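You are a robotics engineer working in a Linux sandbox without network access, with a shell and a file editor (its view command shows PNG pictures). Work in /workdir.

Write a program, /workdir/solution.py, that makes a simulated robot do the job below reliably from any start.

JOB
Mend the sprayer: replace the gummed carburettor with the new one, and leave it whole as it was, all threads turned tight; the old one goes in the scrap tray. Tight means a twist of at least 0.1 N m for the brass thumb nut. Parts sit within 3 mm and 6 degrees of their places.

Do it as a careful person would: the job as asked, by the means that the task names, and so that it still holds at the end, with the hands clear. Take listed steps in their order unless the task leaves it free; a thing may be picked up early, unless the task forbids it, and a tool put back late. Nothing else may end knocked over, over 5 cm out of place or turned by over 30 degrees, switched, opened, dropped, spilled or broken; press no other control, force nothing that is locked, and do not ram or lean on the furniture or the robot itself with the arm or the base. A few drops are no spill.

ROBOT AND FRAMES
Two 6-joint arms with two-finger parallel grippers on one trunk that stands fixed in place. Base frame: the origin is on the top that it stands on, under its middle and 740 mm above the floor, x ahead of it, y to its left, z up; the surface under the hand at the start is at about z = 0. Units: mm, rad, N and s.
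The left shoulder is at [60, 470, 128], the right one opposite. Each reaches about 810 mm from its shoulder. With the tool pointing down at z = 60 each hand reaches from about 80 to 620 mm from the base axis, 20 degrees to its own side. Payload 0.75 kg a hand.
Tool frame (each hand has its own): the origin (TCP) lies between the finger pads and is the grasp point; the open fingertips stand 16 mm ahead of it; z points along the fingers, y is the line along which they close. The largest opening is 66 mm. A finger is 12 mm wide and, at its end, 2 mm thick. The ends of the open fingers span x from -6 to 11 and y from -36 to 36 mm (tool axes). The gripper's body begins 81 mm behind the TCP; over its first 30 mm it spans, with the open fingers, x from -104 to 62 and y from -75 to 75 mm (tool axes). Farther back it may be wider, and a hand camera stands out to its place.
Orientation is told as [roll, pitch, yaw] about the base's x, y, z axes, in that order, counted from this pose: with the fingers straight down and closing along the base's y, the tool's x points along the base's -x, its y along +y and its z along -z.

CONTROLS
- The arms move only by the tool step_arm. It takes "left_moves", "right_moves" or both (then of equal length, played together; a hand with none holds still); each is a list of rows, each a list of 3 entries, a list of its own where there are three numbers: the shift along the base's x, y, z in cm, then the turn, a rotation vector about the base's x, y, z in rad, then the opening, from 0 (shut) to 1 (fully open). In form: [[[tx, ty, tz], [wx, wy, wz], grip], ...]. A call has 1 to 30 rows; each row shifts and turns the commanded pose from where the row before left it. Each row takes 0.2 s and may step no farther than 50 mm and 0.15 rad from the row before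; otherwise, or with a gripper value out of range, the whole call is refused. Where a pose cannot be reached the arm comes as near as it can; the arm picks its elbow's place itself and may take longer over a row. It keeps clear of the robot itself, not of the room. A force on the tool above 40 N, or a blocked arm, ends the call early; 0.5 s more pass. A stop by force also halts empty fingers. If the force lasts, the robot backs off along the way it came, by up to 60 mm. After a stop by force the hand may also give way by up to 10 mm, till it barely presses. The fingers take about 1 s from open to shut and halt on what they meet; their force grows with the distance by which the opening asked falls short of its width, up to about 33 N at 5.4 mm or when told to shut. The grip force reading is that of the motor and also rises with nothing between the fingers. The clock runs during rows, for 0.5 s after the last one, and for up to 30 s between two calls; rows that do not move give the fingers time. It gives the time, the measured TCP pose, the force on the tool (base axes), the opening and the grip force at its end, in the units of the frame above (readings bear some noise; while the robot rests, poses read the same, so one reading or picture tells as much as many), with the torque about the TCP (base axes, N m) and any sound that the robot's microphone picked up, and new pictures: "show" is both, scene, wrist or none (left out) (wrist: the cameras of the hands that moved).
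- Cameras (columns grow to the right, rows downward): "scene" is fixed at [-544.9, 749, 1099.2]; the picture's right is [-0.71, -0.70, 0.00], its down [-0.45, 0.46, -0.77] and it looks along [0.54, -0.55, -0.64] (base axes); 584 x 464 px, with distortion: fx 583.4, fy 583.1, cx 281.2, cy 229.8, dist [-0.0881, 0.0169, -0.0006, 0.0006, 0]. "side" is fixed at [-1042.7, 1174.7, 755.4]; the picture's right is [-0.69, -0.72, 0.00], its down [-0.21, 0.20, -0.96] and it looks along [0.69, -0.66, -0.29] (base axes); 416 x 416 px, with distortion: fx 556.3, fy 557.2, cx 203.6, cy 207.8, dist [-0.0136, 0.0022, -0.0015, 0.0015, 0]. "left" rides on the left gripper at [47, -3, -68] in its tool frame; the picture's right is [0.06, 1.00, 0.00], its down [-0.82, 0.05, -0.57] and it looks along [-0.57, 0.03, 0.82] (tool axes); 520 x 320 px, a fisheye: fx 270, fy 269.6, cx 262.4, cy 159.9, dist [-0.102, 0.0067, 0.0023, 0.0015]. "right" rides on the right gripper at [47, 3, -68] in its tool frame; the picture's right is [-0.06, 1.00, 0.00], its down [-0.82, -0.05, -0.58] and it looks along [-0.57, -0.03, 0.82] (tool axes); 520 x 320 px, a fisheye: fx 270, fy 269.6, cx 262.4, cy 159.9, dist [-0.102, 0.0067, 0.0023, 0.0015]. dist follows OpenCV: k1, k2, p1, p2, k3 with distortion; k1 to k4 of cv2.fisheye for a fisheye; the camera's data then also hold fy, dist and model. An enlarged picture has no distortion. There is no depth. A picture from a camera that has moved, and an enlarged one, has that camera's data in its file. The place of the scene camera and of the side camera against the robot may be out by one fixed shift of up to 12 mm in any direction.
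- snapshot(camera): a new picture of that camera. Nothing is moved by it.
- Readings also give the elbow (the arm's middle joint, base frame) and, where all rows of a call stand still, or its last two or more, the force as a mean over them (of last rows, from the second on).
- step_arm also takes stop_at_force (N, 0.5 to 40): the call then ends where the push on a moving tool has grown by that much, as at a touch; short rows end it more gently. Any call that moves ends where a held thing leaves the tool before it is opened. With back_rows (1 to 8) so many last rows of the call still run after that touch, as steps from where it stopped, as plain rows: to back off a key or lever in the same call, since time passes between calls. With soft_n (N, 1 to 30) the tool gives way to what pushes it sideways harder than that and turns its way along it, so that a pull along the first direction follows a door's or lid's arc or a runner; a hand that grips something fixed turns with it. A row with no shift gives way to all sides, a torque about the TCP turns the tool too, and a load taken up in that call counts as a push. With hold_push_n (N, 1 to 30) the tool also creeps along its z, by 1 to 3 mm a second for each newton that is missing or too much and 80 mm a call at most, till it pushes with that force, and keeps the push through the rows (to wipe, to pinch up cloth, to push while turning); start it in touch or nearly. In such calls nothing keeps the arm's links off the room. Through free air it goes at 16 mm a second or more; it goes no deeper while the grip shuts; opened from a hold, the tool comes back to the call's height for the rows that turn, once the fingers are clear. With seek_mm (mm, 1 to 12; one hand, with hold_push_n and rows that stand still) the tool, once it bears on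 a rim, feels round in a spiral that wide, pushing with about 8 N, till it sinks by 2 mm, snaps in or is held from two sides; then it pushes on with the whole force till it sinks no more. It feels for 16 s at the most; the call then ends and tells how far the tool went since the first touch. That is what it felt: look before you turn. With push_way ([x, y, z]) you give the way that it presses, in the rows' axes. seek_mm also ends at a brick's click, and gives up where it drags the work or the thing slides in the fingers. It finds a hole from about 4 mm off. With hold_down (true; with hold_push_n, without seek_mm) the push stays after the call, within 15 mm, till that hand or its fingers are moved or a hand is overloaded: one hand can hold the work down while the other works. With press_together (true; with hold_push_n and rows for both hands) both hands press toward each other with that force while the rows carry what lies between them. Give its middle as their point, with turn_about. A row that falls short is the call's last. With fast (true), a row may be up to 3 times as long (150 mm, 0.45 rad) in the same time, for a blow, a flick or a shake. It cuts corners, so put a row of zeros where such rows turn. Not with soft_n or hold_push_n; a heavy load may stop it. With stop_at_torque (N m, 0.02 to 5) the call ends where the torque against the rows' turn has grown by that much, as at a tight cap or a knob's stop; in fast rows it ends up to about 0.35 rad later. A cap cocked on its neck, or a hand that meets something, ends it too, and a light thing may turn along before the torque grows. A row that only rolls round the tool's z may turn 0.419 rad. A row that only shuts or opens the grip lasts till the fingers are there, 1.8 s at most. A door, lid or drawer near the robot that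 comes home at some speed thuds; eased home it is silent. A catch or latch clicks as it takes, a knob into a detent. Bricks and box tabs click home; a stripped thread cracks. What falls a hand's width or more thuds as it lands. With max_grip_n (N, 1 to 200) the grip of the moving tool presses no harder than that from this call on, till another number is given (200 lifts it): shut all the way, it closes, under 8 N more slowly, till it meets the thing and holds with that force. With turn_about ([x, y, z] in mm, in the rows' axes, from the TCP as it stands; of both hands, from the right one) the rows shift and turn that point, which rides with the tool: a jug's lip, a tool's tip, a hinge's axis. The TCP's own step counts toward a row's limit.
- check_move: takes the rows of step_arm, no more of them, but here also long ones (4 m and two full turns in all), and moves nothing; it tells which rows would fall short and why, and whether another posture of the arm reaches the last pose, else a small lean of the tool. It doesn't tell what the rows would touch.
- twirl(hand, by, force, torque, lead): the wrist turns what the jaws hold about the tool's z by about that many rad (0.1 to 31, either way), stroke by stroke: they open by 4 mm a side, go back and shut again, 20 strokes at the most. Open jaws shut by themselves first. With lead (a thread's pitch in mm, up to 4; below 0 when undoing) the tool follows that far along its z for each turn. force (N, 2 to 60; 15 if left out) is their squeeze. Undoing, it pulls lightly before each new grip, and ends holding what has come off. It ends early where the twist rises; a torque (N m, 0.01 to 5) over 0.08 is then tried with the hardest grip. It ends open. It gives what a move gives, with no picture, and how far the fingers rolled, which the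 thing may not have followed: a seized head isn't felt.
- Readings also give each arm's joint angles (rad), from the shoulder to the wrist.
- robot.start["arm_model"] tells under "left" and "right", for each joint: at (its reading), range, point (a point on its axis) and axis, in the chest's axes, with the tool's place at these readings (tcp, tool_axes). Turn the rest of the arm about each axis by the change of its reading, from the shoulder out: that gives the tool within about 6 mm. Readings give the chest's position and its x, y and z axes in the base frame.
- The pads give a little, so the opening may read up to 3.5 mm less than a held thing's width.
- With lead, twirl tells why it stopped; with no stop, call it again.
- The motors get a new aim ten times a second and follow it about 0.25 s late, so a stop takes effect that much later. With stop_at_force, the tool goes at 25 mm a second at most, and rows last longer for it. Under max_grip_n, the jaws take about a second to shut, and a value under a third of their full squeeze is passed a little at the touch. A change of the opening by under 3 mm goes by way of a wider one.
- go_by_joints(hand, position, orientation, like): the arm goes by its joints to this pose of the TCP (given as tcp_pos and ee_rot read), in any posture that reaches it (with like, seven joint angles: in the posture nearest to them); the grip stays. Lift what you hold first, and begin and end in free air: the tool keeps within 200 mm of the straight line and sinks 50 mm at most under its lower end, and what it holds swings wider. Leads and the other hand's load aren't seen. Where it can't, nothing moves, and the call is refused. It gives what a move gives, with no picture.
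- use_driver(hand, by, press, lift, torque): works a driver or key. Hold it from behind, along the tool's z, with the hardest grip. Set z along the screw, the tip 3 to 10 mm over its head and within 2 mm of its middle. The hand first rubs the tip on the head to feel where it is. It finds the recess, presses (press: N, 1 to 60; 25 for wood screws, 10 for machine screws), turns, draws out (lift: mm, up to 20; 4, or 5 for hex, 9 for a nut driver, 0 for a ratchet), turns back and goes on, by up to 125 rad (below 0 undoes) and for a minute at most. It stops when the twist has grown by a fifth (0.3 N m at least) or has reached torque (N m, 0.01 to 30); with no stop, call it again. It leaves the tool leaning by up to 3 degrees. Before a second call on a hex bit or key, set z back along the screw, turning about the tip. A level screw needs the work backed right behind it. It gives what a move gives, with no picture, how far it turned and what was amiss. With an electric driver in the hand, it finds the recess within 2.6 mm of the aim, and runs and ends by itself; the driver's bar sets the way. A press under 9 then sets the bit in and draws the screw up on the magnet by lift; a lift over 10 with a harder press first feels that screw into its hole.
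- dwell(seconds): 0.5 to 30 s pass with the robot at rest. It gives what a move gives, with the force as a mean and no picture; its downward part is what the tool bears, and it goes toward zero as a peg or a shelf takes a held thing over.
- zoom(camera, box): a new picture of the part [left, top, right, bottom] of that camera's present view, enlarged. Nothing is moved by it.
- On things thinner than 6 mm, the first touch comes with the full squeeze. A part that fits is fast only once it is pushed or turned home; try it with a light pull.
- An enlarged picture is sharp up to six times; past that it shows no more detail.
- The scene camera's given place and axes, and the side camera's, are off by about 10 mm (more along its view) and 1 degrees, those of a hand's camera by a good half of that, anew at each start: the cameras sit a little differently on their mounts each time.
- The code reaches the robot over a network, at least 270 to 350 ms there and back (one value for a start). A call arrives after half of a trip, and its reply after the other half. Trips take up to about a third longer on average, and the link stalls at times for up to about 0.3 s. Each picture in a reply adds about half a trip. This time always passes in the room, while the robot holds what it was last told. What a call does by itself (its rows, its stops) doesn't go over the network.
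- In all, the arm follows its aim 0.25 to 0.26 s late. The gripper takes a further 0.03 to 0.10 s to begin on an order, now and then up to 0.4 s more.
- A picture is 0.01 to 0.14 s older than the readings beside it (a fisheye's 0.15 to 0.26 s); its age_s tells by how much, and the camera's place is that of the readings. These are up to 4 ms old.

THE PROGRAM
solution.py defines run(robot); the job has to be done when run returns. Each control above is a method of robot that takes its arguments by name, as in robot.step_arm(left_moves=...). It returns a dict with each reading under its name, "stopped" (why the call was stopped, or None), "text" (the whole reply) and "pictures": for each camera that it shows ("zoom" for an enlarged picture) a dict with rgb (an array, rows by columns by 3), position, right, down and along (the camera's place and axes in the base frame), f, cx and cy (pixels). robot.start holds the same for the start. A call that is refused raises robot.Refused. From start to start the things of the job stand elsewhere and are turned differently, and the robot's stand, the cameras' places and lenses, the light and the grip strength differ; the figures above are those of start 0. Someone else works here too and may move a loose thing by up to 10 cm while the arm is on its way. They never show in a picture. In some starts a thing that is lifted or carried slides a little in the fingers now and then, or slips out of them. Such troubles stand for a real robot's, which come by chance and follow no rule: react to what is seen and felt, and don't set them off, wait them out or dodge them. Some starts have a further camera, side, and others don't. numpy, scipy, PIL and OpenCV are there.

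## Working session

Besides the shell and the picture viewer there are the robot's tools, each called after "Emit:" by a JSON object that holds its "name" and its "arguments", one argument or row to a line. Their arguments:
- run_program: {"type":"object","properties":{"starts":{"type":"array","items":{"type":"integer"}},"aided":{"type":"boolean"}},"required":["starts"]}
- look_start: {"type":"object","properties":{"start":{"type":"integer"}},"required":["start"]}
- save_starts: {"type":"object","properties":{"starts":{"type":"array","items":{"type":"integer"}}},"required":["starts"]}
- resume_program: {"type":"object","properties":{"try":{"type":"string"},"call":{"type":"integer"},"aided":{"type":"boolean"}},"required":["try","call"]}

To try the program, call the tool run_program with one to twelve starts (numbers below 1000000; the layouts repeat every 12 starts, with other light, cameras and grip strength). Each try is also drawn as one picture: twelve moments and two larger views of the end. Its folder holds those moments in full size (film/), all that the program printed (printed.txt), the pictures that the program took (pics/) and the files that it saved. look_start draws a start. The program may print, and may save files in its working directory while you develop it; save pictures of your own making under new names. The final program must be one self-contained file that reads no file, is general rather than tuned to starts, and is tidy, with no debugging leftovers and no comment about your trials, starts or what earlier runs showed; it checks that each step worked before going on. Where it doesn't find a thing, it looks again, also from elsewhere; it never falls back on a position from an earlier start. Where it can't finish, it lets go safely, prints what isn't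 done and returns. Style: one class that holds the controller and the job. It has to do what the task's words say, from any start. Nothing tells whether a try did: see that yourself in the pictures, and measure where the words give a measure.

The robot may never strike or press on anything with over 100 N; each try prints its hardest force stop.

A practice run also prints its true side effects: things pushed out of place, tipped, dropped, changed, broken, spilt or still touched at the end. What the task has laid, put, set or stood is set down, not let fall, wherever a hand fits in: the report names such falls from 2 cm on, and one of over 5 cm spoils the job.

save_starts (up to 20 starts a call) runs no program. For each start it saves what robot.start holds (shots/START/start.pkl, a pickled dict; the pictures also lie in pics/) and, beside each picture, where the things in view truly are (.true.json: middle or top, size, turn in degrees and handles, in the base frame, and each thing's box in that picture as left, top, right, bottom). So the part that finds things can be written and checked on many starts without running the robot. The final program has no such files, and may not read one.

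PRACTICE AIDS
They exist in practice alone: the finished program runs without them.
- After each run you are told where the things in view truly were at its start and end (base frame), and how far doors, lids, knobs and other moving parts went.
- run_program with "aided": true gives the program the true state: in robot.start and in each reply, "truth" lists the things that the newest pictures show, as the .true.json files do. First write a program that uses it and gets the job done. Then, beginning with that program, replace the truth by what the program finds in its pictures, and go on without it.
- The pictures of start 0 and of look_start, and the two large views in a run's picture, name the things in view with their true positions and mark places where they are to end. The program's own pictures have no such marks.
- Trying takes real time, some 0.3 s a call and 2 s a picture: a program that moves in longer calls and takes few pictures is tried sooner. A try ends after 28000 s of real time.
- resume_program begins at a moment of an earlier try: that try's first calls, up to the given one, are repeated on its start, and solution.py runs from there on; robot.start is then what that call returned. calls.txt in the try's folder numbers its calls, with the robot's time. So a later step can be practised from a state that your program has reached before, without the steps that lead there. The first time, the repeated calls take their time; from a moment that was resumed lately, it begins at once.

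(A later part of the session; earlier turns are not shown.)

```bash
cd /workdir && sed -n 860,1290p prog.py
```

```text
            self.wind_back(nut, -1)
            if stroke == 3:
                self.aim(hand, self.over_nut(nut, -1, 3.5), 0.8)
        raise RuntimeError("the nut does not come off")

    def start_thread(self, nut):
        hand = self.main
        stud = self.engine() @ nut.seat
        self.travel(hand, self.wound(raised(stud, 66), 1))
        for _ in range(3):
            self.check_hold(nut)
            if not self.ready(nut):
                raise RuntimeError("the nut has shifted in the fingers")
            self.inspect(hand)
            stud = self.engine() @ nut.seat
            self.line_up(hand, self.wound(raised(stud, STUD_TIP - NUT_Z), 1) @ pose(-nut.T[:3, 3]), 0.5)
            self.lower(nut, NUT_Z + THREAD, 6)
            self.play(hand, self.roll(hand, STROKE))
            if not self.comes_off():
                nut.at = "engine"
                return
            self.rise(hand, 260)
            self.play(hand, self.roll(hand, -STROKE))
        self.set_down(nut, self.free_spot(nut))
        raise RuntimeError("the nut does not take the thread")

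    def run_down(self, nut):
        """Turns the nut in till the twist grows, at half the pace where it may seat."""
        hand = self.main
        if apart(self.tool(hand), self.engine() @ nut.seat) > 5 or self.tool(hand)[2, 3] > NUT_Z + 35:
            self.reach_for(nut, lambda: self.over_nut(nut, 1, 2))
        for stroke in range(8):
            self.wind_back(nut, 1)
            if stroke in (1, 4):
                self.aim(hand, self.over_nut(nut, 1, 2.5), 0.8, 2)
            self.grasp(hand, nut.grasps[0], NUT_GRIP)
            if self.play(hand, self.roll(hand, STROKE, 0.41 if 0 < stroke < 4 else 0.2), stop_at_torque=0.12):
                return

    def tighten(self, nut):
        """Turns the seated nut on in small steps; tells whether the twist gets TIGHT above the wrist's friction."""
        hand = self.main

        def step():
            self.play(hand, self.roll(hand, 0.06))
            return self.now[hand + "_ft_torque"][2]

        self.wind_back(nut, 1)
        self.aim(hand, self.over_nut(nut, 1, 2), 0.8, 2)
        idle = np.mean([step() for _ in range(5)][1:])
        self.grasp(hand, nut.grasps[0], NUT_GRIP)
        firm = 0
        for _ in range(16):
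            firm += step() - idle > TIGHT
            if firm == 3:
                break
        self.play(hand, [36])
        return firm == 3

    # ------------------------------------------------------------ taking and putting

    def load(self, hand):
        return next((part for part in self.parts if part.at == hand), None)

    def holds(self, hand, within=5):
        return abs(self.opening(hand) - self.hold[hand].width) < within and self.now[hand + "_grip_force"] > 5

    def ready(self, part):
        """Whether the part is held so that it can be fitted."""
        straight = np.linalg.norm(part.T[:2, 3] - [1, 0]) < 2.5 and -part.T[2, 2] > np.cos(0.1)
        return self.serves(part, self.hold[part.at]) and (straight or part.kind != "nut")

    def height(self, part):
        return (self.tool(part.at) @ part.T)[2, 3]

    def stack(self):
        """The parts that are on the studs under the nuts, from the lowest up."""
        return [part for part in self.parts if part.at == "engine" and part.kind != "nut"]

    def top(self):
        return max([CARB_Z] + [part.seat[2, 3] + part.height for part in self.stack()])

    def in_tray(self, T, margin=0):
        return (abs(carry(inv(self.tray.T), T[:3, 3])[:2]) + margin < (66, 56)).all()

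    def lying(self, part, T):
        """The part's level pose on what is under T: the engine's top, the tray's floor or the bench."""
        on_top = T[2, 3] > HOVER and (abs(carry(inv(self.engine()), T[:3, 3])[:2]) < (42, 32)).all()
        floor = self.top() if on_top else TRAY_FLOOR * (self.tray.at == "loose" and self.in_tray(T))
        return level(*T[:2, 3], floor, yaw_of(T) if len(part.turns) > 1 else 0)

    def lose(self, part):
        part.at, part.T = "lost", self.lying(part, self.tool(part.at) @ part.T)

    def fetch(self, hand, part, end=None):
        """Gets the part into that hand, ready to be fitted, unless it turns up at its end.

        Where it lies awkwardly, either hand first moves it to a better place or tips it over.
        """
        enough = 0.5 * ROOM
        for _ in range(16):
            if part.at == "lost":
                self.seek(part)
            if part.at == end or (part.at == hand and self.ready(part)):
                return
            if part.at in SIDE:
                tipped = part.grasps[0].then or self.hold[part.at].then
                self.set_down(part, self.free_spot(part, part.at if tipped else hand))
                enough = 0
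            elif part.at == "engine":
                self.take_off(part)
            else:
                takers = SIDE if part.grasps[0].then else [hand]
                ways = [(*self.best_grasp(h, part, part.T, serving=True), h) for h in takers]
                if max(way[0] for way in ways) < enough:
                    ways += [(*self.best_grasp(h, part, part.T), h) for h in (hand, OTHER[hand])]
                room, grasp, taker = max(ways, key=lambda way: way[0])
                try:
                    self.pick_up(part, room, grasp, taker)
                except RuntimeError:
                    self.missed.append((taker, grasp))
                    raise
        raise RuntimeError(f"the {part.name} cannot be got hold of")

    def grasp(self, hand, grasp, force=200):
        self.hold[hand] = grasp
        self.play(hand, [0], max_grip_n=force)
        if not self.holds(hand, 3):
            raise RuntimeError(f"the fingers close to {self.opening(hand):.0f} mm instead of {grasp.width:.0f}")

    def release(self, part, at):
        hand = part.at
        part.at, part.T = at, self.lying(part, self.tool(hand) @ part.T)
        self.play(hand, [self.hold[hand].jaws])

    def check_hold(self, part):
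        """Measures how the part lies midway between the fingers: it can slide along them and turn about their line."""
        hand = part.at
        if not self.holds(hand):
            raise RuntimeError(f"the {part.name} has left the fingers")
        view = self.look(hand, load=False)
        part.T[1, 3] = 0
        A = np.array([untwist(inv(part.T) @ twist(e) @ part.T) for e in np.eye(6) * 1e-4]).T / 1e-4
        spread = A @ sigmas(2.5, 0.3, 2.5, 0.015, 0.05, 0.02) @ A.T
        shape, rated = part.shape, []
        for sunk in (0,) if part.kind == "nut" else (0, 5, 10, 15):
            expected = inv(self.eye(hand)) @ part.T @ pose((0, 0, -sunk))
            found = best_fit(view, [expected] + slide(view, expected, shape, 24), shape, expected, spread)
            rated.append((worth(found) - 0.004 * sunk, found))
        best = max(rated, key=lambda r: r[0])[1]
        if best.score > 0.45:
            part.T = self.eye(hand) @ best.T

    def reach_for(self, part, goal):
        """Brings the open fingers round a part on the engine; goal() is the tool's pose by the newest belief."""
        hand = self.main
        self.grip[hand] = part.grasps[0].jaws / JAWS
        self.travel(hand, raised(goal(), 262 - goal()[2, 3]))
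        if not self.confirms(lambda: self.inspect(hand)):
            raise RuntimeError("the engine's top does not look as expected")
        self.close_in(hand, part, goal())

    def close_in(self, hand, part, goal, up=UP):
        self.go(hand, raised(goal, part.height + 8, up))
        self.aim(hand, raised(goal, part.height, up), 0.8, 4)
        self.right_up(hand, goal, 8)
        left = between(goal, self.tool(hand))[0] @ up
        for short in (4, 0, 0, 0):
            self.play(hand, steps((short - left) * up, pace=3), stop_at_force=12)
            before, left = left, between(goal, self.tool(hand))[0] @ up
            if left < 1.5 or (not short and 0.5 * before < left < 4):
                return
        raise RuntimeError(f"the fingers are held up over the {part.name}")

    def take_off(self, part):
        hand = self.main
        if part.kind == "nut":
            self.reach_for(part, lambda: self.over_nut(part, -1))
            self.unscrew(part)
            part.at, part.T = hand, pose((0, 0, 18), DOWN)
        else:
            grasp = min(part.grasps[:2], key=lambda g: abs(joints(hand, self.engine(NUT_Z) @ g.T)[5]))
            self.reach_for(part, lambda: self.engine() @ part.seat @ grasp.T)
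            self.grasp(hand, grasp)
            part.at, part.T = hand, inv(self.tool(hand)) @ self.engine() @ part.seat
        self.lift(part)

    def lift(self, part):
        """Lifts a part that has just been grasped, slowly till it is clear of the studs or of its neighbours."""
        hand = part.at
        if self.height(part) > HOVER:
            self.play(hand, steps((0, 0, STUD_TIP + 12 - self.height(part)), pace=5))
            self.rise(hand, 246 + part.T[2, 3])
        else:
            self.rise(hand, self.tool(hand)[2, 3] + 24, 8)
            self.rise(hand, HOVER)
        self.check_hold(part)

    def pick_up(self, part, room, grasp, hand):
        """Takes a loose part; where it lies otherwise than thought, it only notes that."""
        if room < -8:
            part.at = "lost"
            self.mistaken.append(part.T)
            raise RuntimeError(f"there is no room for a hand at the {part.name}")
        self.grip[hand] = grasp.jaws / JAWS
        self.travel(hand, self.hover(hand, part.T @ grasp.T))
        before, shape = part.T, part.shape
        if not self.recognise(part, self.look(hand), before):
            return self.mistaken.append(before)
        if part.shape is not shape or apart(part.T, before) > 15 or abs(wrap(yaw_of(part.T) - yaw_of(before))) > 0.3:
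            return
        self.go(hand, raised(part.T @ grasp.T, part.height + 14))
        if not self.measure(part, self.look(hand)):
            return self.rise(hand, part.T[2, 3] + HOVER + 30)
        self.close_in(hand, part, part.T @ grasp.T, part.T[:3, 2])
        self.grasp(hand, grasp)
        self.mistaken, self.missed = [], []
        part.at, part.T = hand, inv(self.tool(hand)) @ part.T
        if grasp.then:
            vars(part).update(grasp.then[0])
            part.T = part.T @ grasp.then[1]
        self.lift(part)

    def set_down(self, part, spot):
        hand = part.at
        self.travel(hand, self.hover(hand, spot @ inv(part.T)))
        self.check_hold(part)
        self.go(hand, raised(spot, 42) @ inv(part.T))
        self.aim(hand, raised(spot, 36) @ inv(part.T), 2.5, 6)
        self.right_up(hand, spot @ inv(part.T), 10)
        if self.lower(part, spot[2, 3] + max(TIPS - part.T[2, 3], 0)) > 6:
            self.check_hold(part)
        if min(self.height(part), self.tool(hand)[2, 3] - TIPS) > spot[2, 3] + 7.5:
            self.taken.append(spot)
            if part is self.old:
                self.tray.at = "lost"
            raise RuntimeError(f"something is in the way under the {part.name}")
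        self.release(part, "loose")
        self.rise(hand, HOVER + 20)
        if part is self.old:
            self.note_scrapped(hand)

    def note_scrapped(self, hand):
        """Looks whether the old carburettor lies in the tray."""
        if self.in_tray(self.old.T, 14) and not self.stays(self.tray, self.look(hand)):
            self.seek(self.tray)
        if self.in_tray(self.old.T, 14):
            self.old.at = "tray"

    def lower(self, part, z, force=7, touch=True):
        """Lowers a held part to the height z, and on till it bears; tells how far above z it has stopped."""
        hand = part.at
        for _ in range(4):
            before = self.height(part)
            if touch and before > z + 12:
                self.play(hand, steps((0, 0, z + 7 - before), pace=4), stop_at_force=12)
            if not touch or self.height(part) < z + 12:
                self.play(hand, steps((0, 0, z - self.height(part) - 14 * touch), pace=1.3), stop_at_force=force)
            if self.height(part) < z + 2 or self.height(part) > before - 1:
                break
        return self.height(part) - z

    # ------------------------------------------------------------ choosing grasps, spots and ways

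    def others(self, but):
        """The other things whose places are known, each with its pose."""
        return [(thing, thing.T if thing.at == "loose" else self.engine() @ thing.seat)
                for thing in self.things if thing.at in ("engine", "loose") and thing is not but]

    def obstacles(self, but=None, floor=0.0):
        """Boxes round all that is known to stand higher than the floor."""
        if self.main is None:
            return ROBOT
        boxes = ROBOT + placed(self.engine(), ENGINE)
        boxes += [b for thing, T in self.others(but) for b in placed(T, thing.boxes)]
        return [b for b in boxes if skin(b, 2)[:, 2].max() > floor + 1]

    def reaches(self, hand, T, slack=0.0):
        q = joints(hand, T)
        q = q - joint_error(q, self.errors(hand))
        return bool((q > LEAST + slack).all() and (q < MOST - slack).all())

    def eased(self, hand, T):
        """T, leant about the TCP as far as it takes to keep the upper arm off a wall at the bench's end."""
        x, y = unit(T[:2, 3] - shoulder(hand)[:2])
        leant = T
        for _ in range(40):
            if overhang(joints(hand, leant)) < self.edge[hand]:
                break
            leant = pose(T[:3, 3], twist((0, 0, 0, -0.02 * y, 0.02 * x, 0))[:3, :3] @ leant[:3, :3])
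        return leant

    def ceiling(self, hand, T, z):
        """T raised to the height z, or as near to it as the arm gets with ease."""
        while z > T[2, 3] and not self.reaches(hand, self.eased(hand, raised(T, z - T[2, 3])), self.slack):
            z -= 6
        return self.eased(hand, raised(T, max(z - T[2, 3], 0)))

    def hover(self, hand, T):
        return self.ceiling(hand, T, T[2, 3] + HOVER)

    def rooms(self, hand, poses, boxes, opening, load=()):
        """At each pose of the tool, the least gap between the boxes and the arm with the boxes that it carries."""
        held = np.concatenate([np.zeros((0, 3))] + [skin(b) for b in load])
        balls = [arm_balls(hand, T, opening, joints(hand, T)) for T in poses]
        P = np.concatenate([np.r_[centres, carry(T, held)] for T, (centres, _) in zip(poses, balls)])
        gaps = np.minimum(distance(boxes, P), self.edge[hand] + 15 + SIDE[hand] * P[:, 1])
        return (gaps.reshape(len(poses), -1) - np.r_[balls[0][1], np.zeros(len(held))]).min(1)

    def shaft(self, hand, T, boxes, opening, load=()):
        """The room on the way straight down to T."""
        poses = [T] + [self.eased(hand, raised(T, dz)) for dz in (25, 50, 80)]
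        if overhang(joints(hand, T)) > self.edge[hand] + 5 or not all(self.reaches(hand, T) for T in poses):
            return -999.0
        return self.rooms(hand, poses, boxes, opening, load).min()

    def serves(self, part, grasp):
        """Whether the part can be fitted with that grasp."""
        return grasp.handy and (part is not self.new or self.reaches(self.main, self.engine(250) @ grasp.T))

    def best_grasp(self, hand, part, T, serving=False):
        """The room that the best grasp of the part at T leaves, and that grasp; one that has failed counts less."""
        boxes, here = self.obstacles(part, T[2, 3]), joints(hand, self.reading(hand))[5]
        rated = []
        for grasp in part.grasps:
            if not serving or self.serves(part, grasp):
                room = min(self.shaft(hand, T @ grasp.T, boxes, grasp.jaws), ROOM)
                room -= 5 * sum(h == hand and g is grasp for h, g in self.missed)
                bother = 16 * np.arccos(-grasp.T[2, 2]) + 0.3 * abs(joints(hand, T @ grasp.T)[5] - here)
                bother += 0.1 * abs(grasp.T[0, 3]) + 3 * max(6 - room, 0)
                rated.append((room - bother, room, grasp))
        return max(rated, key=lambda r: r[0])[1:]

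    def tray_spot(self, hand, part, held):
        """The room at the best place in the tray for a part held like that, and that place."""
        boxes = self.obstacles(part)
        rated = []
        for x, y in ((0, 0), (14, 0), (-14, 0), (0, 8), (0, -8)):
            for turn in angles(12):
                spot = self.tray.T @ level(x, y, TRAY_FLOOR, turn)
                tool = spot @ inv(held)
                room = min(self.shaft(hand, tool, boxes, JAWS, placed(held, part.boxes)), ROOM)
                bother = 0.2 * np.hypot(x, y) + 0.5 * abs(joints(hand, tool)[5] - joints(hand, self.reading(hand))[5])
                rated.append((room - bother, room, spot))
        return max(rated, key=lambda r: r[0])[1:]

    def free_spot(self, part, taker=None):
        """A bare piece of the bench with room to put the held part down, and for the taker to pick it up."""
        hand = part.at
        boxes, held = self.obstacles(), placed(part.T, part.boxes)
        xy = ground(self.engine()[:2, 3], 330, 5)
        other = plan(self.overview, "other", xy, 0)
        size = 2 * int(max(np.linalg.norm(skin(b)[:, :2], axis=1).max() for b in part.boxes) / 5) + 5
        bare, foreign, around = (cv2.blur(np.float32(cells), (n, n), borderType=cv2.BORDER_CONSTANT)[::3, ::3].ravel()
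                                 for cells, n in ((other < 0, size), (other > 0.5, size), (other > 0.5, size + 16)))
        xy = xy[::3, ::3].reshape(-1, 2)
        cost = 0.6 * np.linalg.norm(xy - self.engine()[:2, 3], axis=1) + 400 * (1 - bare) + 1500 * around
        cost += 1e4 * ((bare < 0.5) | (foreign > 0.06) | (xy[:, 0] < 2.5 * size - 40))
        for h in {hand, taker or hand}:
            reach = np.linalg.norm(xy - shoulder(h)[:2], axis=1)
            cost += abs(reach - np.clip(reach, 260, 400)) + 1e4 * ((reach > 580) | (reach < 180))
        near = [(thing.T, 115 if thing is self.tray else 70) for thing in self.things[:-1] if thing.at == "loose"]
        for T, least in near + [(T, 70) for T in self.taken]:
            gap = np.linalg.norm(xy - T[:2, 3], axis=1) - least
            cost += np.maximum(50 - gap, 0) * 2 + 1e4 * (gap < 0)
        here = joints(hand, self.reading(hand))[5]
        best = (0.0, None)
        for i in np.argsort(cost)[:min((cost < 1e4).sum(), 120)]:
            spots = [level(*xy[i], 0, turn) for turn in angles(12)]
            for spot in sorted(spots, key=lambda S: abs(joints(hand, S @ inv(part.T))[5] - here)):
                room = self.shaft(hand, spot @ inv(part.T), boxes, self.hold[hand].jaws, held)
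                if taker and room > best[0]:
                    room = min(room, self.best_grasp(taker, part, spot, serving=True)[0])
                if room > best[0]:
                    best = (room, spot)
                if room >= (ROOM if taker else 2.5 * ROOM):
                    return spot
        if best[1] is None:
            raise RuntimeError(f"there is no free place for the {part.name}")
        return best[1]

    def way(self, hand, start, goal, cruise, turn, bow):
        """Tool poses that go up to the cruising height, across in an arc that bows sideways, and down to the goal."""
        leans = [rotvec(rz(-heading(T)) @ T[:3, :3] @ DOWN) for T in (start, goal)]
        d = goal[:3, 3] - start[:3, 3]
        aside = bow * unit(np.array([-d[1], d[0], 0]))
        poses = [start]
        for s in np.linspace(0, 1, int(max((np.linalg.norm(d) + 2 * abs(bow)) / 27, abs(turn) / 0.135)) + 2):
            lean = Rotation.from_rotvec(leans[0] * (1 - s) + leans[1] * s).as_matrix()
            T = pose(start[:3, 3] + s * d + np.sin(np.pi * s) * aside, rz(heading(start) + s * turn) @ lean @ DOWN)
            low = raised(T, min(start[2, 3], goal[2, 3], 110) - T[2, 3])
            poses.append(self.ceiling(hand, low, max(T[2, 3], cruise)))
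        return poses + [goal]

    def travel(self, hand, goal):
        """Takes the hand to the goal by the lowest way that leaves room, with the other hand out of the way."""
        if apart(self.tool(OTHER[hand]), self.home(OTHER[hand])) > 40:
            self.rest(OTHER[hand])
        self.follow(hand, goal)

    def follow(self, hand, goal):
        start, part = self.tool(hand), self.load(hand)
        boxes, held = self.obstacles(), placed(part.T, part.boxes) if part else ()
        opening = max(self.opening(hand), self.grip[hand] * JAWS)
        first, last = self.rooms(hand, [start, goal], boxes, opening, held)
        a, b = joints(hand, start), joints(hand, goal)
        turn = SIDE[hand] * (b[0] - a[0] - b[5] + a[5])
        turn += wrap(heading(goal) - heading(start) - turn)
        best = (-999.0, None)
        for bow, cruise in product((0, 60, -60, 130, -130), (0, 150, 210, 280, 330)):
            poses = self.way(hand, start, goal, cruise, turn, bow)
            rooms = self.rooms(hand, poses, boxes, opening, held)
            if rooms.min() > min(first, last, 5) - 3 and all(self.reaches(hand, T) for T in poses[2:-1]):
                needs = [min(1.3 * ROOM, first + 0.2 * apart(T, start), last + 0.2 * apart(T, goal)) for T in poses]
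                best = max(best, ((rooms - needs).min(), poses), key=lambda r: r[0])
                if best[0] > -3:
                    break
        if best[1] is None:
            raise RuntimeError("there is no free way for the hand")
        read = [self.as_read(hand, T) for T in best[1]]
        self.play(hand, [step for A, B in zip(read, read[1:]) if np.linalg.norm(A - B) > 1e-3
                         for step in steps(*between(A, B), pace=32)])

    @staticmethod
    def home(hand):
        return downward(300, -410 * SIDE[hand], 325)

    def rest(self, hand):
        self.follow(hand, self.home(hand))

    # ------------------------------------------------------------ moving
```

```bash
cd /workdir && sed -n 1290,1671p prog.py
```

```text
    # ------------------------------------------------------------ moving

    def play(self, hand, moves, **options):
        """Plays shifts and turns, or, for a plain number, sets the jaws; tells whether an asked-for stop ended it."""
        for i in range(0, len(moves), 30):
            rows, told = [], self.told[hand]
            for move in moves[i:i + 30]:
                if np.isscalar(move):
                    self.grip[hand], move = move / JAWS, np.zeros((2, 3))
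                rows.append([(move[0] / 10).tolist(), move[1].tolist(), float(self.grip[hand])])
                told = Rotation.from_rotvec(move[1]).as_matrix() @ told
            self.now = self.robot.step_arm(**{hand + "_moves": rows}, **options)
            stopped = self.now["stopped"]
            if "out of reach" in self.now["text"]:
                stopped, self.slack = "the arm cannot follow", self.slack + SLACK / 2
            felt = bool(stopped) and "stop_at_force" in options and "changed by" in stopped
            self.told[hand] = told if felt or not stopped else self.reading(hand)[:3, :3]
            if felt or (stopped and "stop_at_torque" in options and "torque" in stopped):
                return True
            if stopped and "upper arm" in stopped:
                self.edge[hand] = overhang(joints(hand, self.tool(hand))) - 15
            if stopped:
                raise RuntimeError(stopped)
        return False

    def gap(self, hand, T):
        return between(self.reading(hand), self.as_read(hand, self.eased(hand, T)))

    def go(self, hand, T):
        self.play(hand, steps(*self.gap(hand, T), pace=18))

    def rise(self, hand, z, pace=25):
        here = self.tool(hand)
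        lift, turn = between(here, self.ceiling(hand, here, z))
        if lift[2] > 3:
            self.play(hand, steps(lift, turn, pace))

    def right_up(self, hand, T, height):
        """Takes out, on the way down to that height over T, any lean that the tool needs higher up."""
        if np.linalg.norm(between(self.tool(hand), T)[1]) > 0.06:
            self.play(hand, steps(*self.gap(hand, raised(T, height)), pace=3), stop_at_force=12)

    def aim(self, hand, T, within, height=3):
        """Brings the tool to T from above, so that the joints' friction is the same as on the way down that follows."""
        for k in range(8):
            d, w = self.gap(hand, T)
            near = np.linalg.norm(d[:2]) < within + 0.05 * k and abs(d[2]) < height
            if k and near and np.linalg.norm(w) < 0.015 * (1 + within):
                return
            gain = 1.0 if k < 2 else 0.8
            self.play(hand, steps(gain * d + 10 * UP, gain * w, 12) + steps(-10 * UP, pace=2.5))

    def line_up(self, hand, T, within):
        """Brings the tool just over T, where its load meets a stud, in two stages so that it does not dip that far."""
        self.go(hand, raised(T, 20))
        self.aim(hand, raised(T, 8), within, 4)

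    # ------------------------------------------------------------ where the hands are

    def reading(self, hand):
        e = self.now[hand + "_ee_rot"]
        return pose(self.now[hand + "_tcp_pos"], rz(e[2]) @ ry(e[1]) @ rx(e[0]) @ DOWN)

    def opening(self, hand):
        return self.now[hand + "_opening"]

    def errors(self, hand, belief=None):
        belief = self.belief if belief is None else belief
        return belief[:15] if hand == "left" else belief[15:30]

    def tool(self, hand):
        q = joints(hand, self.reading(hand))
        return forward(hand, q + joint_error(q, self.errors(hand)))

    def as_read(self, hand, T):
        true = q = joints(hand, T)
        for _ in range(3):
            q = true - joint_error(q, self.errors(hand))
        return forward(hand, q)

    def eye(self, hand, belief=None):
        return twist(self.errors(hand, belief)[9:]) @ self.mount[hand]

    def camera(self, view, belief=None):
        q = view.joints + joint_error(view.joints, self.errors(view.hand, belief))
        return forward(view.hand, q) @ self.eye(view.hand, belief)

    def engine(self, z=0.0, belief=None):
        x, y, yaw = (self.belief if belief is None else belief)[30:]
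        return level(x, y, z, yaw)

    # ------------------------------------------------------------ seeing

    def find_mount(self, hand, picture):
        """Finds where the hand's camera sits from how it sees the fingers; tells how well they match."""
        view = make_view(picture)
        given = inv(self.reading(hand)) @ view.pose
        shape = finger_shape(self.opening(hand))
        P, D = shape[0].lines[::2, :3], shape[0].lines[::2, 3:]
        _, n = edge_pixels(view, inv(given), P, D)
        s = np.arange(-15, 15.1, 1.5)
        shifts = np.stack(np.meshgrid(s, s, s), -1).reshape(-1, 3)
        grey = cv2.GaussianBlur(view.tone[..., 2], (0, 0), 1.3)
        uv = project(view, carry(inv(given), P - shifts[:, None]))
        score = np.tanh(abs(sample(grey, uv + 2.5 * n) - sample(grey, uv - 2.5 * n)) * 1.5).mean(1)
        fits = []
        for _ in range(4):
            shift = shifts[score.argmax()]
            score[np.linalg.norm(shifts - shift, axis=1) < 3] = 0
            T = inv(pose(shift) @ given)
            fits.append(fit(view, T, shape, T, sigmas(5, 5, 5, 0.02, 0.02, 0.02)))
        best = max(fits, key=lambda f: f.score)
        self.mount[hand] = inv(best.T)
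        return best.score

    def paint(self, camera, view):
        """Gives the view its colours; the bench has the commonest tint between the two arms' feet."""
        uv, seen = lookup(view, ground((120, 0), 400, 8)[:, 32:68], 0)
        tints = sample(view.tone, uv)[seen]
        counts = np.histogram2d(tints[:, 0], tints[:, 1], 120, [[-1.2, 1.2]] * 2)[0]
        self.tints[camera] = self.tints.get(camera, 0) + cv2.GaussianBlur(counts, (0, 0), 1.5)
        view.colours = colours(view, np.array(divmod(self.tints[camera].argmax(), 120)) * 0.02 - 1.19)
        return view

    def look(self, hand, load=True):
        """A new picture of that hand's camera, blind where the fingers and their load are."""
        view = make_view(self.robot.snapshot(camera=hand)["pictures"][hand])
        view.hand, view.joints = hand, joints(hand, self.reading(hand))
        view.pose = self.camera(view)
        view.blind = finger_mask(view, self.eye(hand), self.opening(hand))
        rows, columns = np.indices(view.blind.shape)
        view.blind |= np.hypot(columns - view.c[0], rows - view.c[1]) > 0.93 * view.f[0]
        part = self.load(hand)
        if part and load:
            view.blind |= covered(view, placed(self.tool(hand) @ part.T, part.boxes))
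        return self.paint(hand, view)

    def unmasked(self, views, but=None, floor=0.0):
        """The views by the newest belief, blind where they show a known thing other than that one."""
        views = [SimpleNamespace(**{**vars(view), "pose": self.camera(view)}) for view in views]
        for view in views:
            view.blind = view.blind | covered(view, self.obstacles(but, floor))
        return views

    def vacant(self, thing, T):
        """Whether T is neither the place of the thing's twin nor one where it was looked for in vain."""
        twins = [place for other, place in self.others(thing) if other.kind == thing.kind]
        return all(apart(T, place) > 16 for place in self.mistaken + twins if abs(place[2, 3] - T[2, 3]) < 10)

    def sightings(self, thing, views, near, radius, least, floor=0.0):
        """Poses, best first, at which the colours of a loose thing score that much at least."""
        cell = 8 if thing is self.leaflet else 4 if thing is self.tray else 2.5
        views = self.unmasked(views, thing, floor)
        pattern = thing.pattern[:1] if floor > HOVER else thing.pattern
        for T, score in search(views, pattern, near[:2, 3], radius, cell, thing.turns, floor):
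            if score > least and self.vacant(thing, T):
                flipped = thing.kind == "shell" and abs(wrap(yaw_of(T) - yaw_of(near))) > np.pi / 2
                yield T @ level(0, 0, 0, np.pi * flipped)

    def find(self, thing, views, near, radius, least=0.3):
        T = next(self.sightings(thing, views, near, radius, least), None)
        thing.at, thing.T = ("lost", near) if T is None else ("loose", T)
        return T is not None

    def stays(self, tray, view):
        """Whether as much of the tray as the view shows is where it was; if not, it counts as lost."""
        views, xy = self.unmasked([view], tray), tray.T[:2, 3]
        there = search(views, tray.pattern, xy, 13, 4, yaw_of(tray.T) + np.array([-0.13, 0, 0.13]))[0][1]
        if there < max(0.8 * search(views, tray.pattern, xy, 130, 4, tray.turns)[0][1], 0.08):
            tray.at = "lost"
        return tray.at == "loose"

    def locate(self, view, shape, where, play):
        """Finds shape near where(belief), learns the arm's errors from it and returns its pose, or None.

        Along and about the axes in which the thing has play, it tells nothing about the arm.
        """
        def expected(belief):
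            return inv(self.camera(view, belief)) @ where(belief)

        T0 = expected(self.belief)
        J = np.array([untwist(inv(T0) @ expected(self.belief + e)) for e in np.eye(33) * 1e-5]).T / 1e-5
        spread = J @ self.spread @ J.T + sigmas(0.4, 0.4, 0.6, 0.006, 0.006, 0.006)
        prior = spread + sigmas(*play)
        depth = np.linalg.norm(T0[:3, 3])
        reach = np.clip(2.5 * np.sqrt(prior[0, 0] + prior[1, 1]) * view.f[0] / depth, 8, 40)
        turn, near = np.sqrt(prior[5, 5]), np.sqrt(prior[2, 2]) / depth
        turns = np.linspace(-2, 2, 2 * min(int(turn / 0.04), 4) + 1) * turn if turn > 0.04 else [0]
        scales = 1 + np.array([-1, 0, 1]) * near if near > 0.03 else [1]
        starts = [T0] + slide(view, T0, shape, int(reach), turns, scales)[:3]
        best = best_fit(view, starts, shape, T0, prior)
        if best.score < 0.55:
            return None
        spread = spread + sigmas(*25 * play)
        weight = np.linalg.inv(spread + np.linalg.inv(best.information + np.eye(6) * 1e-6))
        self.belief = self.belief + self.spread @ J.T @ np.linalg.solve(spread, untwist(inv(T0) @ best.T))
        self.spread = self.spread - self.spread @ J.T @ weight @ J @ self.spread
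        return self.camera(view) @ best.T

    def measure(self, part, view):
        """Finds the exact place of a loose part; one that has fallen on the studs may lie aslant."""
        aslant = part.T[2, 3] > HOVER and part.kind != "nut"
        T = self.locate(view, part.shape, lambda _: part.T, ASLANT if aslant else LEVEL)
        if T is not None:
            part.T = T if aslant else self.lying(part, T)
        return T is not None

    def size_up(self, nut, view):
        """Notes which way up a nut rests, from the form whose outline fits best; tells whether that is a nut."""
        fits = [(settle(view, level(*nut.T[:3, 3], turn), form["shape"], 14, (4, 4, 1.5, 0.015, 0.015, 0.2)), form)
                for form in (UPRIGHT, ON_SIDE) for turn in form["turns"]]
        found, form = max(fits, key=lambda f: worth(f[0]))
        if found.score < 0.7 or not self.vacant(nut, view.pose @ found.T):
            return False
        vars(nut).update(UPTURNED if form is UPRIGHT and shows_bore(view, found.T) else form)
        nut.T = self.lying(nut, view.pose @ found.T)
        return True

    def recognise(self, part, view, near):
        """Whether a loose part shows near that place, by its colours and then by its outline."""
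        floor = near[2, 3]
        guesses, radius = ([near], 45) if floor > HOVER else ([], 130)
        for T in guesses + [self.lying(part, T) for T in self.sightings(part, [view], near, radius, 0.2, floor)]:
            part.T = T
            if (part.kind != "nut" or self.size_up(part, view)) and self.measure(part, view):
                part.at = "loose"
                return True
        part.at, part.T = "lost", near
        return False

    def inspect(self, hand, view=None):
        """Checks that the engine's top holds the parts that it should, and notes again where it is."""
        top = self.top()
        seen = self.stack()[-1:] + [nut for nut in self.nuts if nut.at == "engine"]
        shape = [solid for part in seen for solid in moved(part.shape, part.seat)] or FLANGE
        studs = [prism(hole, top, STUD_TIP - 1.2, "top side", step=1.2) for hole in holes(2.5)]
        shape = moved(shape + studs, level(0, 0, -top))
        self.spread[30:, 30:] += sigmas(0.3, 0.3, 0.003)
        return self.locate(view or self.look(hand), shape, lambda belief: self.engine(top, belief), FIXED) is not None

    def sits(self, part, within=2):
        """Whether the part is seen that close over its seat."""
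        view = self.look(self.main)
        seat = inv(view.pose) @ self.engine() @ part.seat
        spread = sigmas(0.7, 0.7, within, 0.01, 0.01, 0.01)
        best = best_fit(view, [seat @ level(0, 0, z) for z in np.arange(0, within, 3)], part.shape, seat, spread)
        return best.score > 0.5 and abs((inv(seat) @ best.T)[2, 3]) < within

    def confirms(self, check):
        """Whether check() holds, seen from here or else with the wrist rolled aside."""
        if check():
            return True
        hand = self.main
        turn = np.copysign(1.0, -SIDE[hand] * joints(hand, self.reading(hand))[5])
        self.play(hand, self.roll(hand, turn))
        seen = check()
        self.play(hand, self.roll(hand, -turn))
        return seen

    def look_around(self, hand, place):
        """Six pictures in a circle, from over a place."""
        views = []
        out = place[:2, 3] - shoulder(hand)[:2]
        turns = np.linspace(-2.6, 2.6, 6) * (1 if joints(hand, self.reading(hand))[5] * SIDE[hand] > 0 else -1)
        self.travel(hand, downward(*place[:3, 3], np.arctan2(out[1], out[0]) + turns[0]))
        views.append(self.look(hand))
        for turn in np.diff(turns):
            self.play(hand, self.roll(hand, -turn))
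            views.append(self.look(hand))
        return views

    def lookout(self, hand, T, short=0.0):
        """A pose high over T, or as near to that as the hand gets at this height, clear of the robot's post."""
        out = np.array([max(T[0, 3], 90), T[1, 3]]) - shoulder(hand)[:2]
        xy = shoulder(hand)[:2] + unit(out) * np.clip(np.linalg.norm(out) - short, 310, 435)
        return downward(*xy, 315, np.arctan2(out[1], out[0]))

    def find_engine(self, hand, guess):
        self.travel(hand, self.lookout(hand, guess, 50))
        view = self.look(hand)
        for T, score in search([view], ENGINE_TOP, guess[:2, 3], 130, 2.5, angles(24, np.pi)):
            if self.main is None:
                self.belief[30:] = *T[:2, 3], yaw_of(T)
                self.spread[30:, 30:] = sigmas(25, 25, 0.15)
            if score > 0.35 and self.inspect(hand, view):
                self.glimpses[hand] = view
                return True
        return False

    def guesses(self):
        """Places where the engine may stand: by the fixed cameras, then by the hands' own."""
        middle = np.array([200.0, 0.0])
        views = [self.paint(camera, make_view(picture))
                 for camera, picture in self.robot.start["pictures"].items() if camera not in SIDE]
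        found = [search([view], ENGINE_FAR, middle, 400, 6, angles(24))[0] for view in views]
        yield from (T for T, _ in sorted(found, key=lambda f: -f[1]))
        for hand in SIDE:
            for view in self.look_around(hand, self.lookout(hand, level(*middle, 0))):
                T, score = search([view], ENGINE_TOP, middle, 300, 2.5, angles(24, np.pi))[0]
                if score > 0.35:
                    yield T

    def survey(self):
        """Finds the engine with both hands' cameras, then looks round the bench from above it."""
        if self.main is None:
            for hand in SIDE:
                self.find_mount(hand, self.robot.start["pictures"][hand])
            for guess in self.guesses():
                if self.find_engine("left" if guess[1, 3] < 0 else "right", guess):
                    break
            else:
                raise RuntimeError("the engine is not found")
            self.main = "left" if self.engine()[1, 3] > 0 else "right"
        if not self.find_engine(self.main, self.engine()):
            raise RuntimeError("the engine is not seen again")
        views = self.look_around(self.main, self.lookout(self.main, self.engine()))
        for view in views:
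            self.inspect(self.main, view)
        for view in views:
            view.pose = self.camera(view)
        self.belief[32] = yaw_of(search(views, COWL, self.engine()[:2, 3], 6, 3, self.belief[32] + angles(2))[0][0])
        views += self.glimpses.values()
        for thing in (self.leaflet, self.tray, self.new):
            self.find(thing, views, self.engine(), 450)
        self.overview = self.unmasked(views)
        for hand in SIDE:
            self.find_edge(hand)
        for thing in (self.tray, self.new):
            if thing.at == "lost":
                self.seek(thing)

    def find_edge(self, hand):
        """Notes how far the bench goes on beyond that arm's foot."""
        ys = np.arange(FOOT, 665, 6)
        xy = np.stack(np.meshgrid(np.arange(170, 330, 8.0), -SIDE[hand] * ys), -1)
        bare = plan(self.overview, "other", xy, 0).mean(1) < -0.3
        self.edge[hand] = ys[max(np.cumprod(bare).sum() - 7, 0)]

    def on_engine(self, part):
        """Looks whether a part that was lost near the engine has come down on it: on its seat, or loose on top."""
        if apart(part.T, self.engine()) > 110 or any(other.seat[2, 3] >= part.seat[2, 3] for other in self.stack()):
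            return False
        hand, last = self.main, part.T
        self.grip[hand] = 1.0
        self.travel(hand, self.wound(self.engine(270), 0))
        part.at = "engine"
        if self.inspect(hand) and self.sits(part, THREAD + 2 if part.kind == "nut" else 2):
            return True
        part.at = "lost"
        if not self.confirms(lambda: self.on_top(part, self.look(hand))):
            part.at, part.T = "lost", last
        return part.at != "lost"

    def on_top(self, part, view):
        if part.kind == "nut":
            return self.recognise(part, view, self.engine(self.top()))
        heights = np.arange(STUD_TIP - part.hollow, part.seat[2, 3], -6)
        best = max((settle(view, self.engine(z) @ pose(R=rx(tilt)), part.shape, 40, 2 * ASLANT)
                    for z in heights for tilt in np.linspace(-0.4, 0.4, 5)), key=worth)
        part.at, part.T = "loose", view.pose @ best.T
        return best.score > 0.7

    def seek(self, thing):
        """Looks for a lost thing: on the engine, round its last place, then all over the bench."""
        if thing.kind == "nut":
            vars(thing).update(UPRIGHT)
        if thing is not self.tray and self.on_engine(thing):
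            return
        nearer = min(SIDE, key=lambda h: np.linalg.norm(thing.T[:2, 3] - shoulder(h)[:2]))
        rounds = []
        for hand, place, radius in ((nearer, thing.T, 200), (self.main, self.engine(), 450),
                                    (OTHER[self.main], self.engine(), 450)):
            rounds.append(self.look_around(hand, self.lookout(hand, place)))
            if self.find(thing, rounds[-1], thing.T, radius):
                return
        if thing.kind != "nut" or not any(self.find(thing, views, thing.T, 450, 0.25) for views in rounds):
            self.mistaken.clear()
            raise RuntimeError(f"the {thing.name} is not found")


def run(robot):
    Mechanic(robot).work()
```

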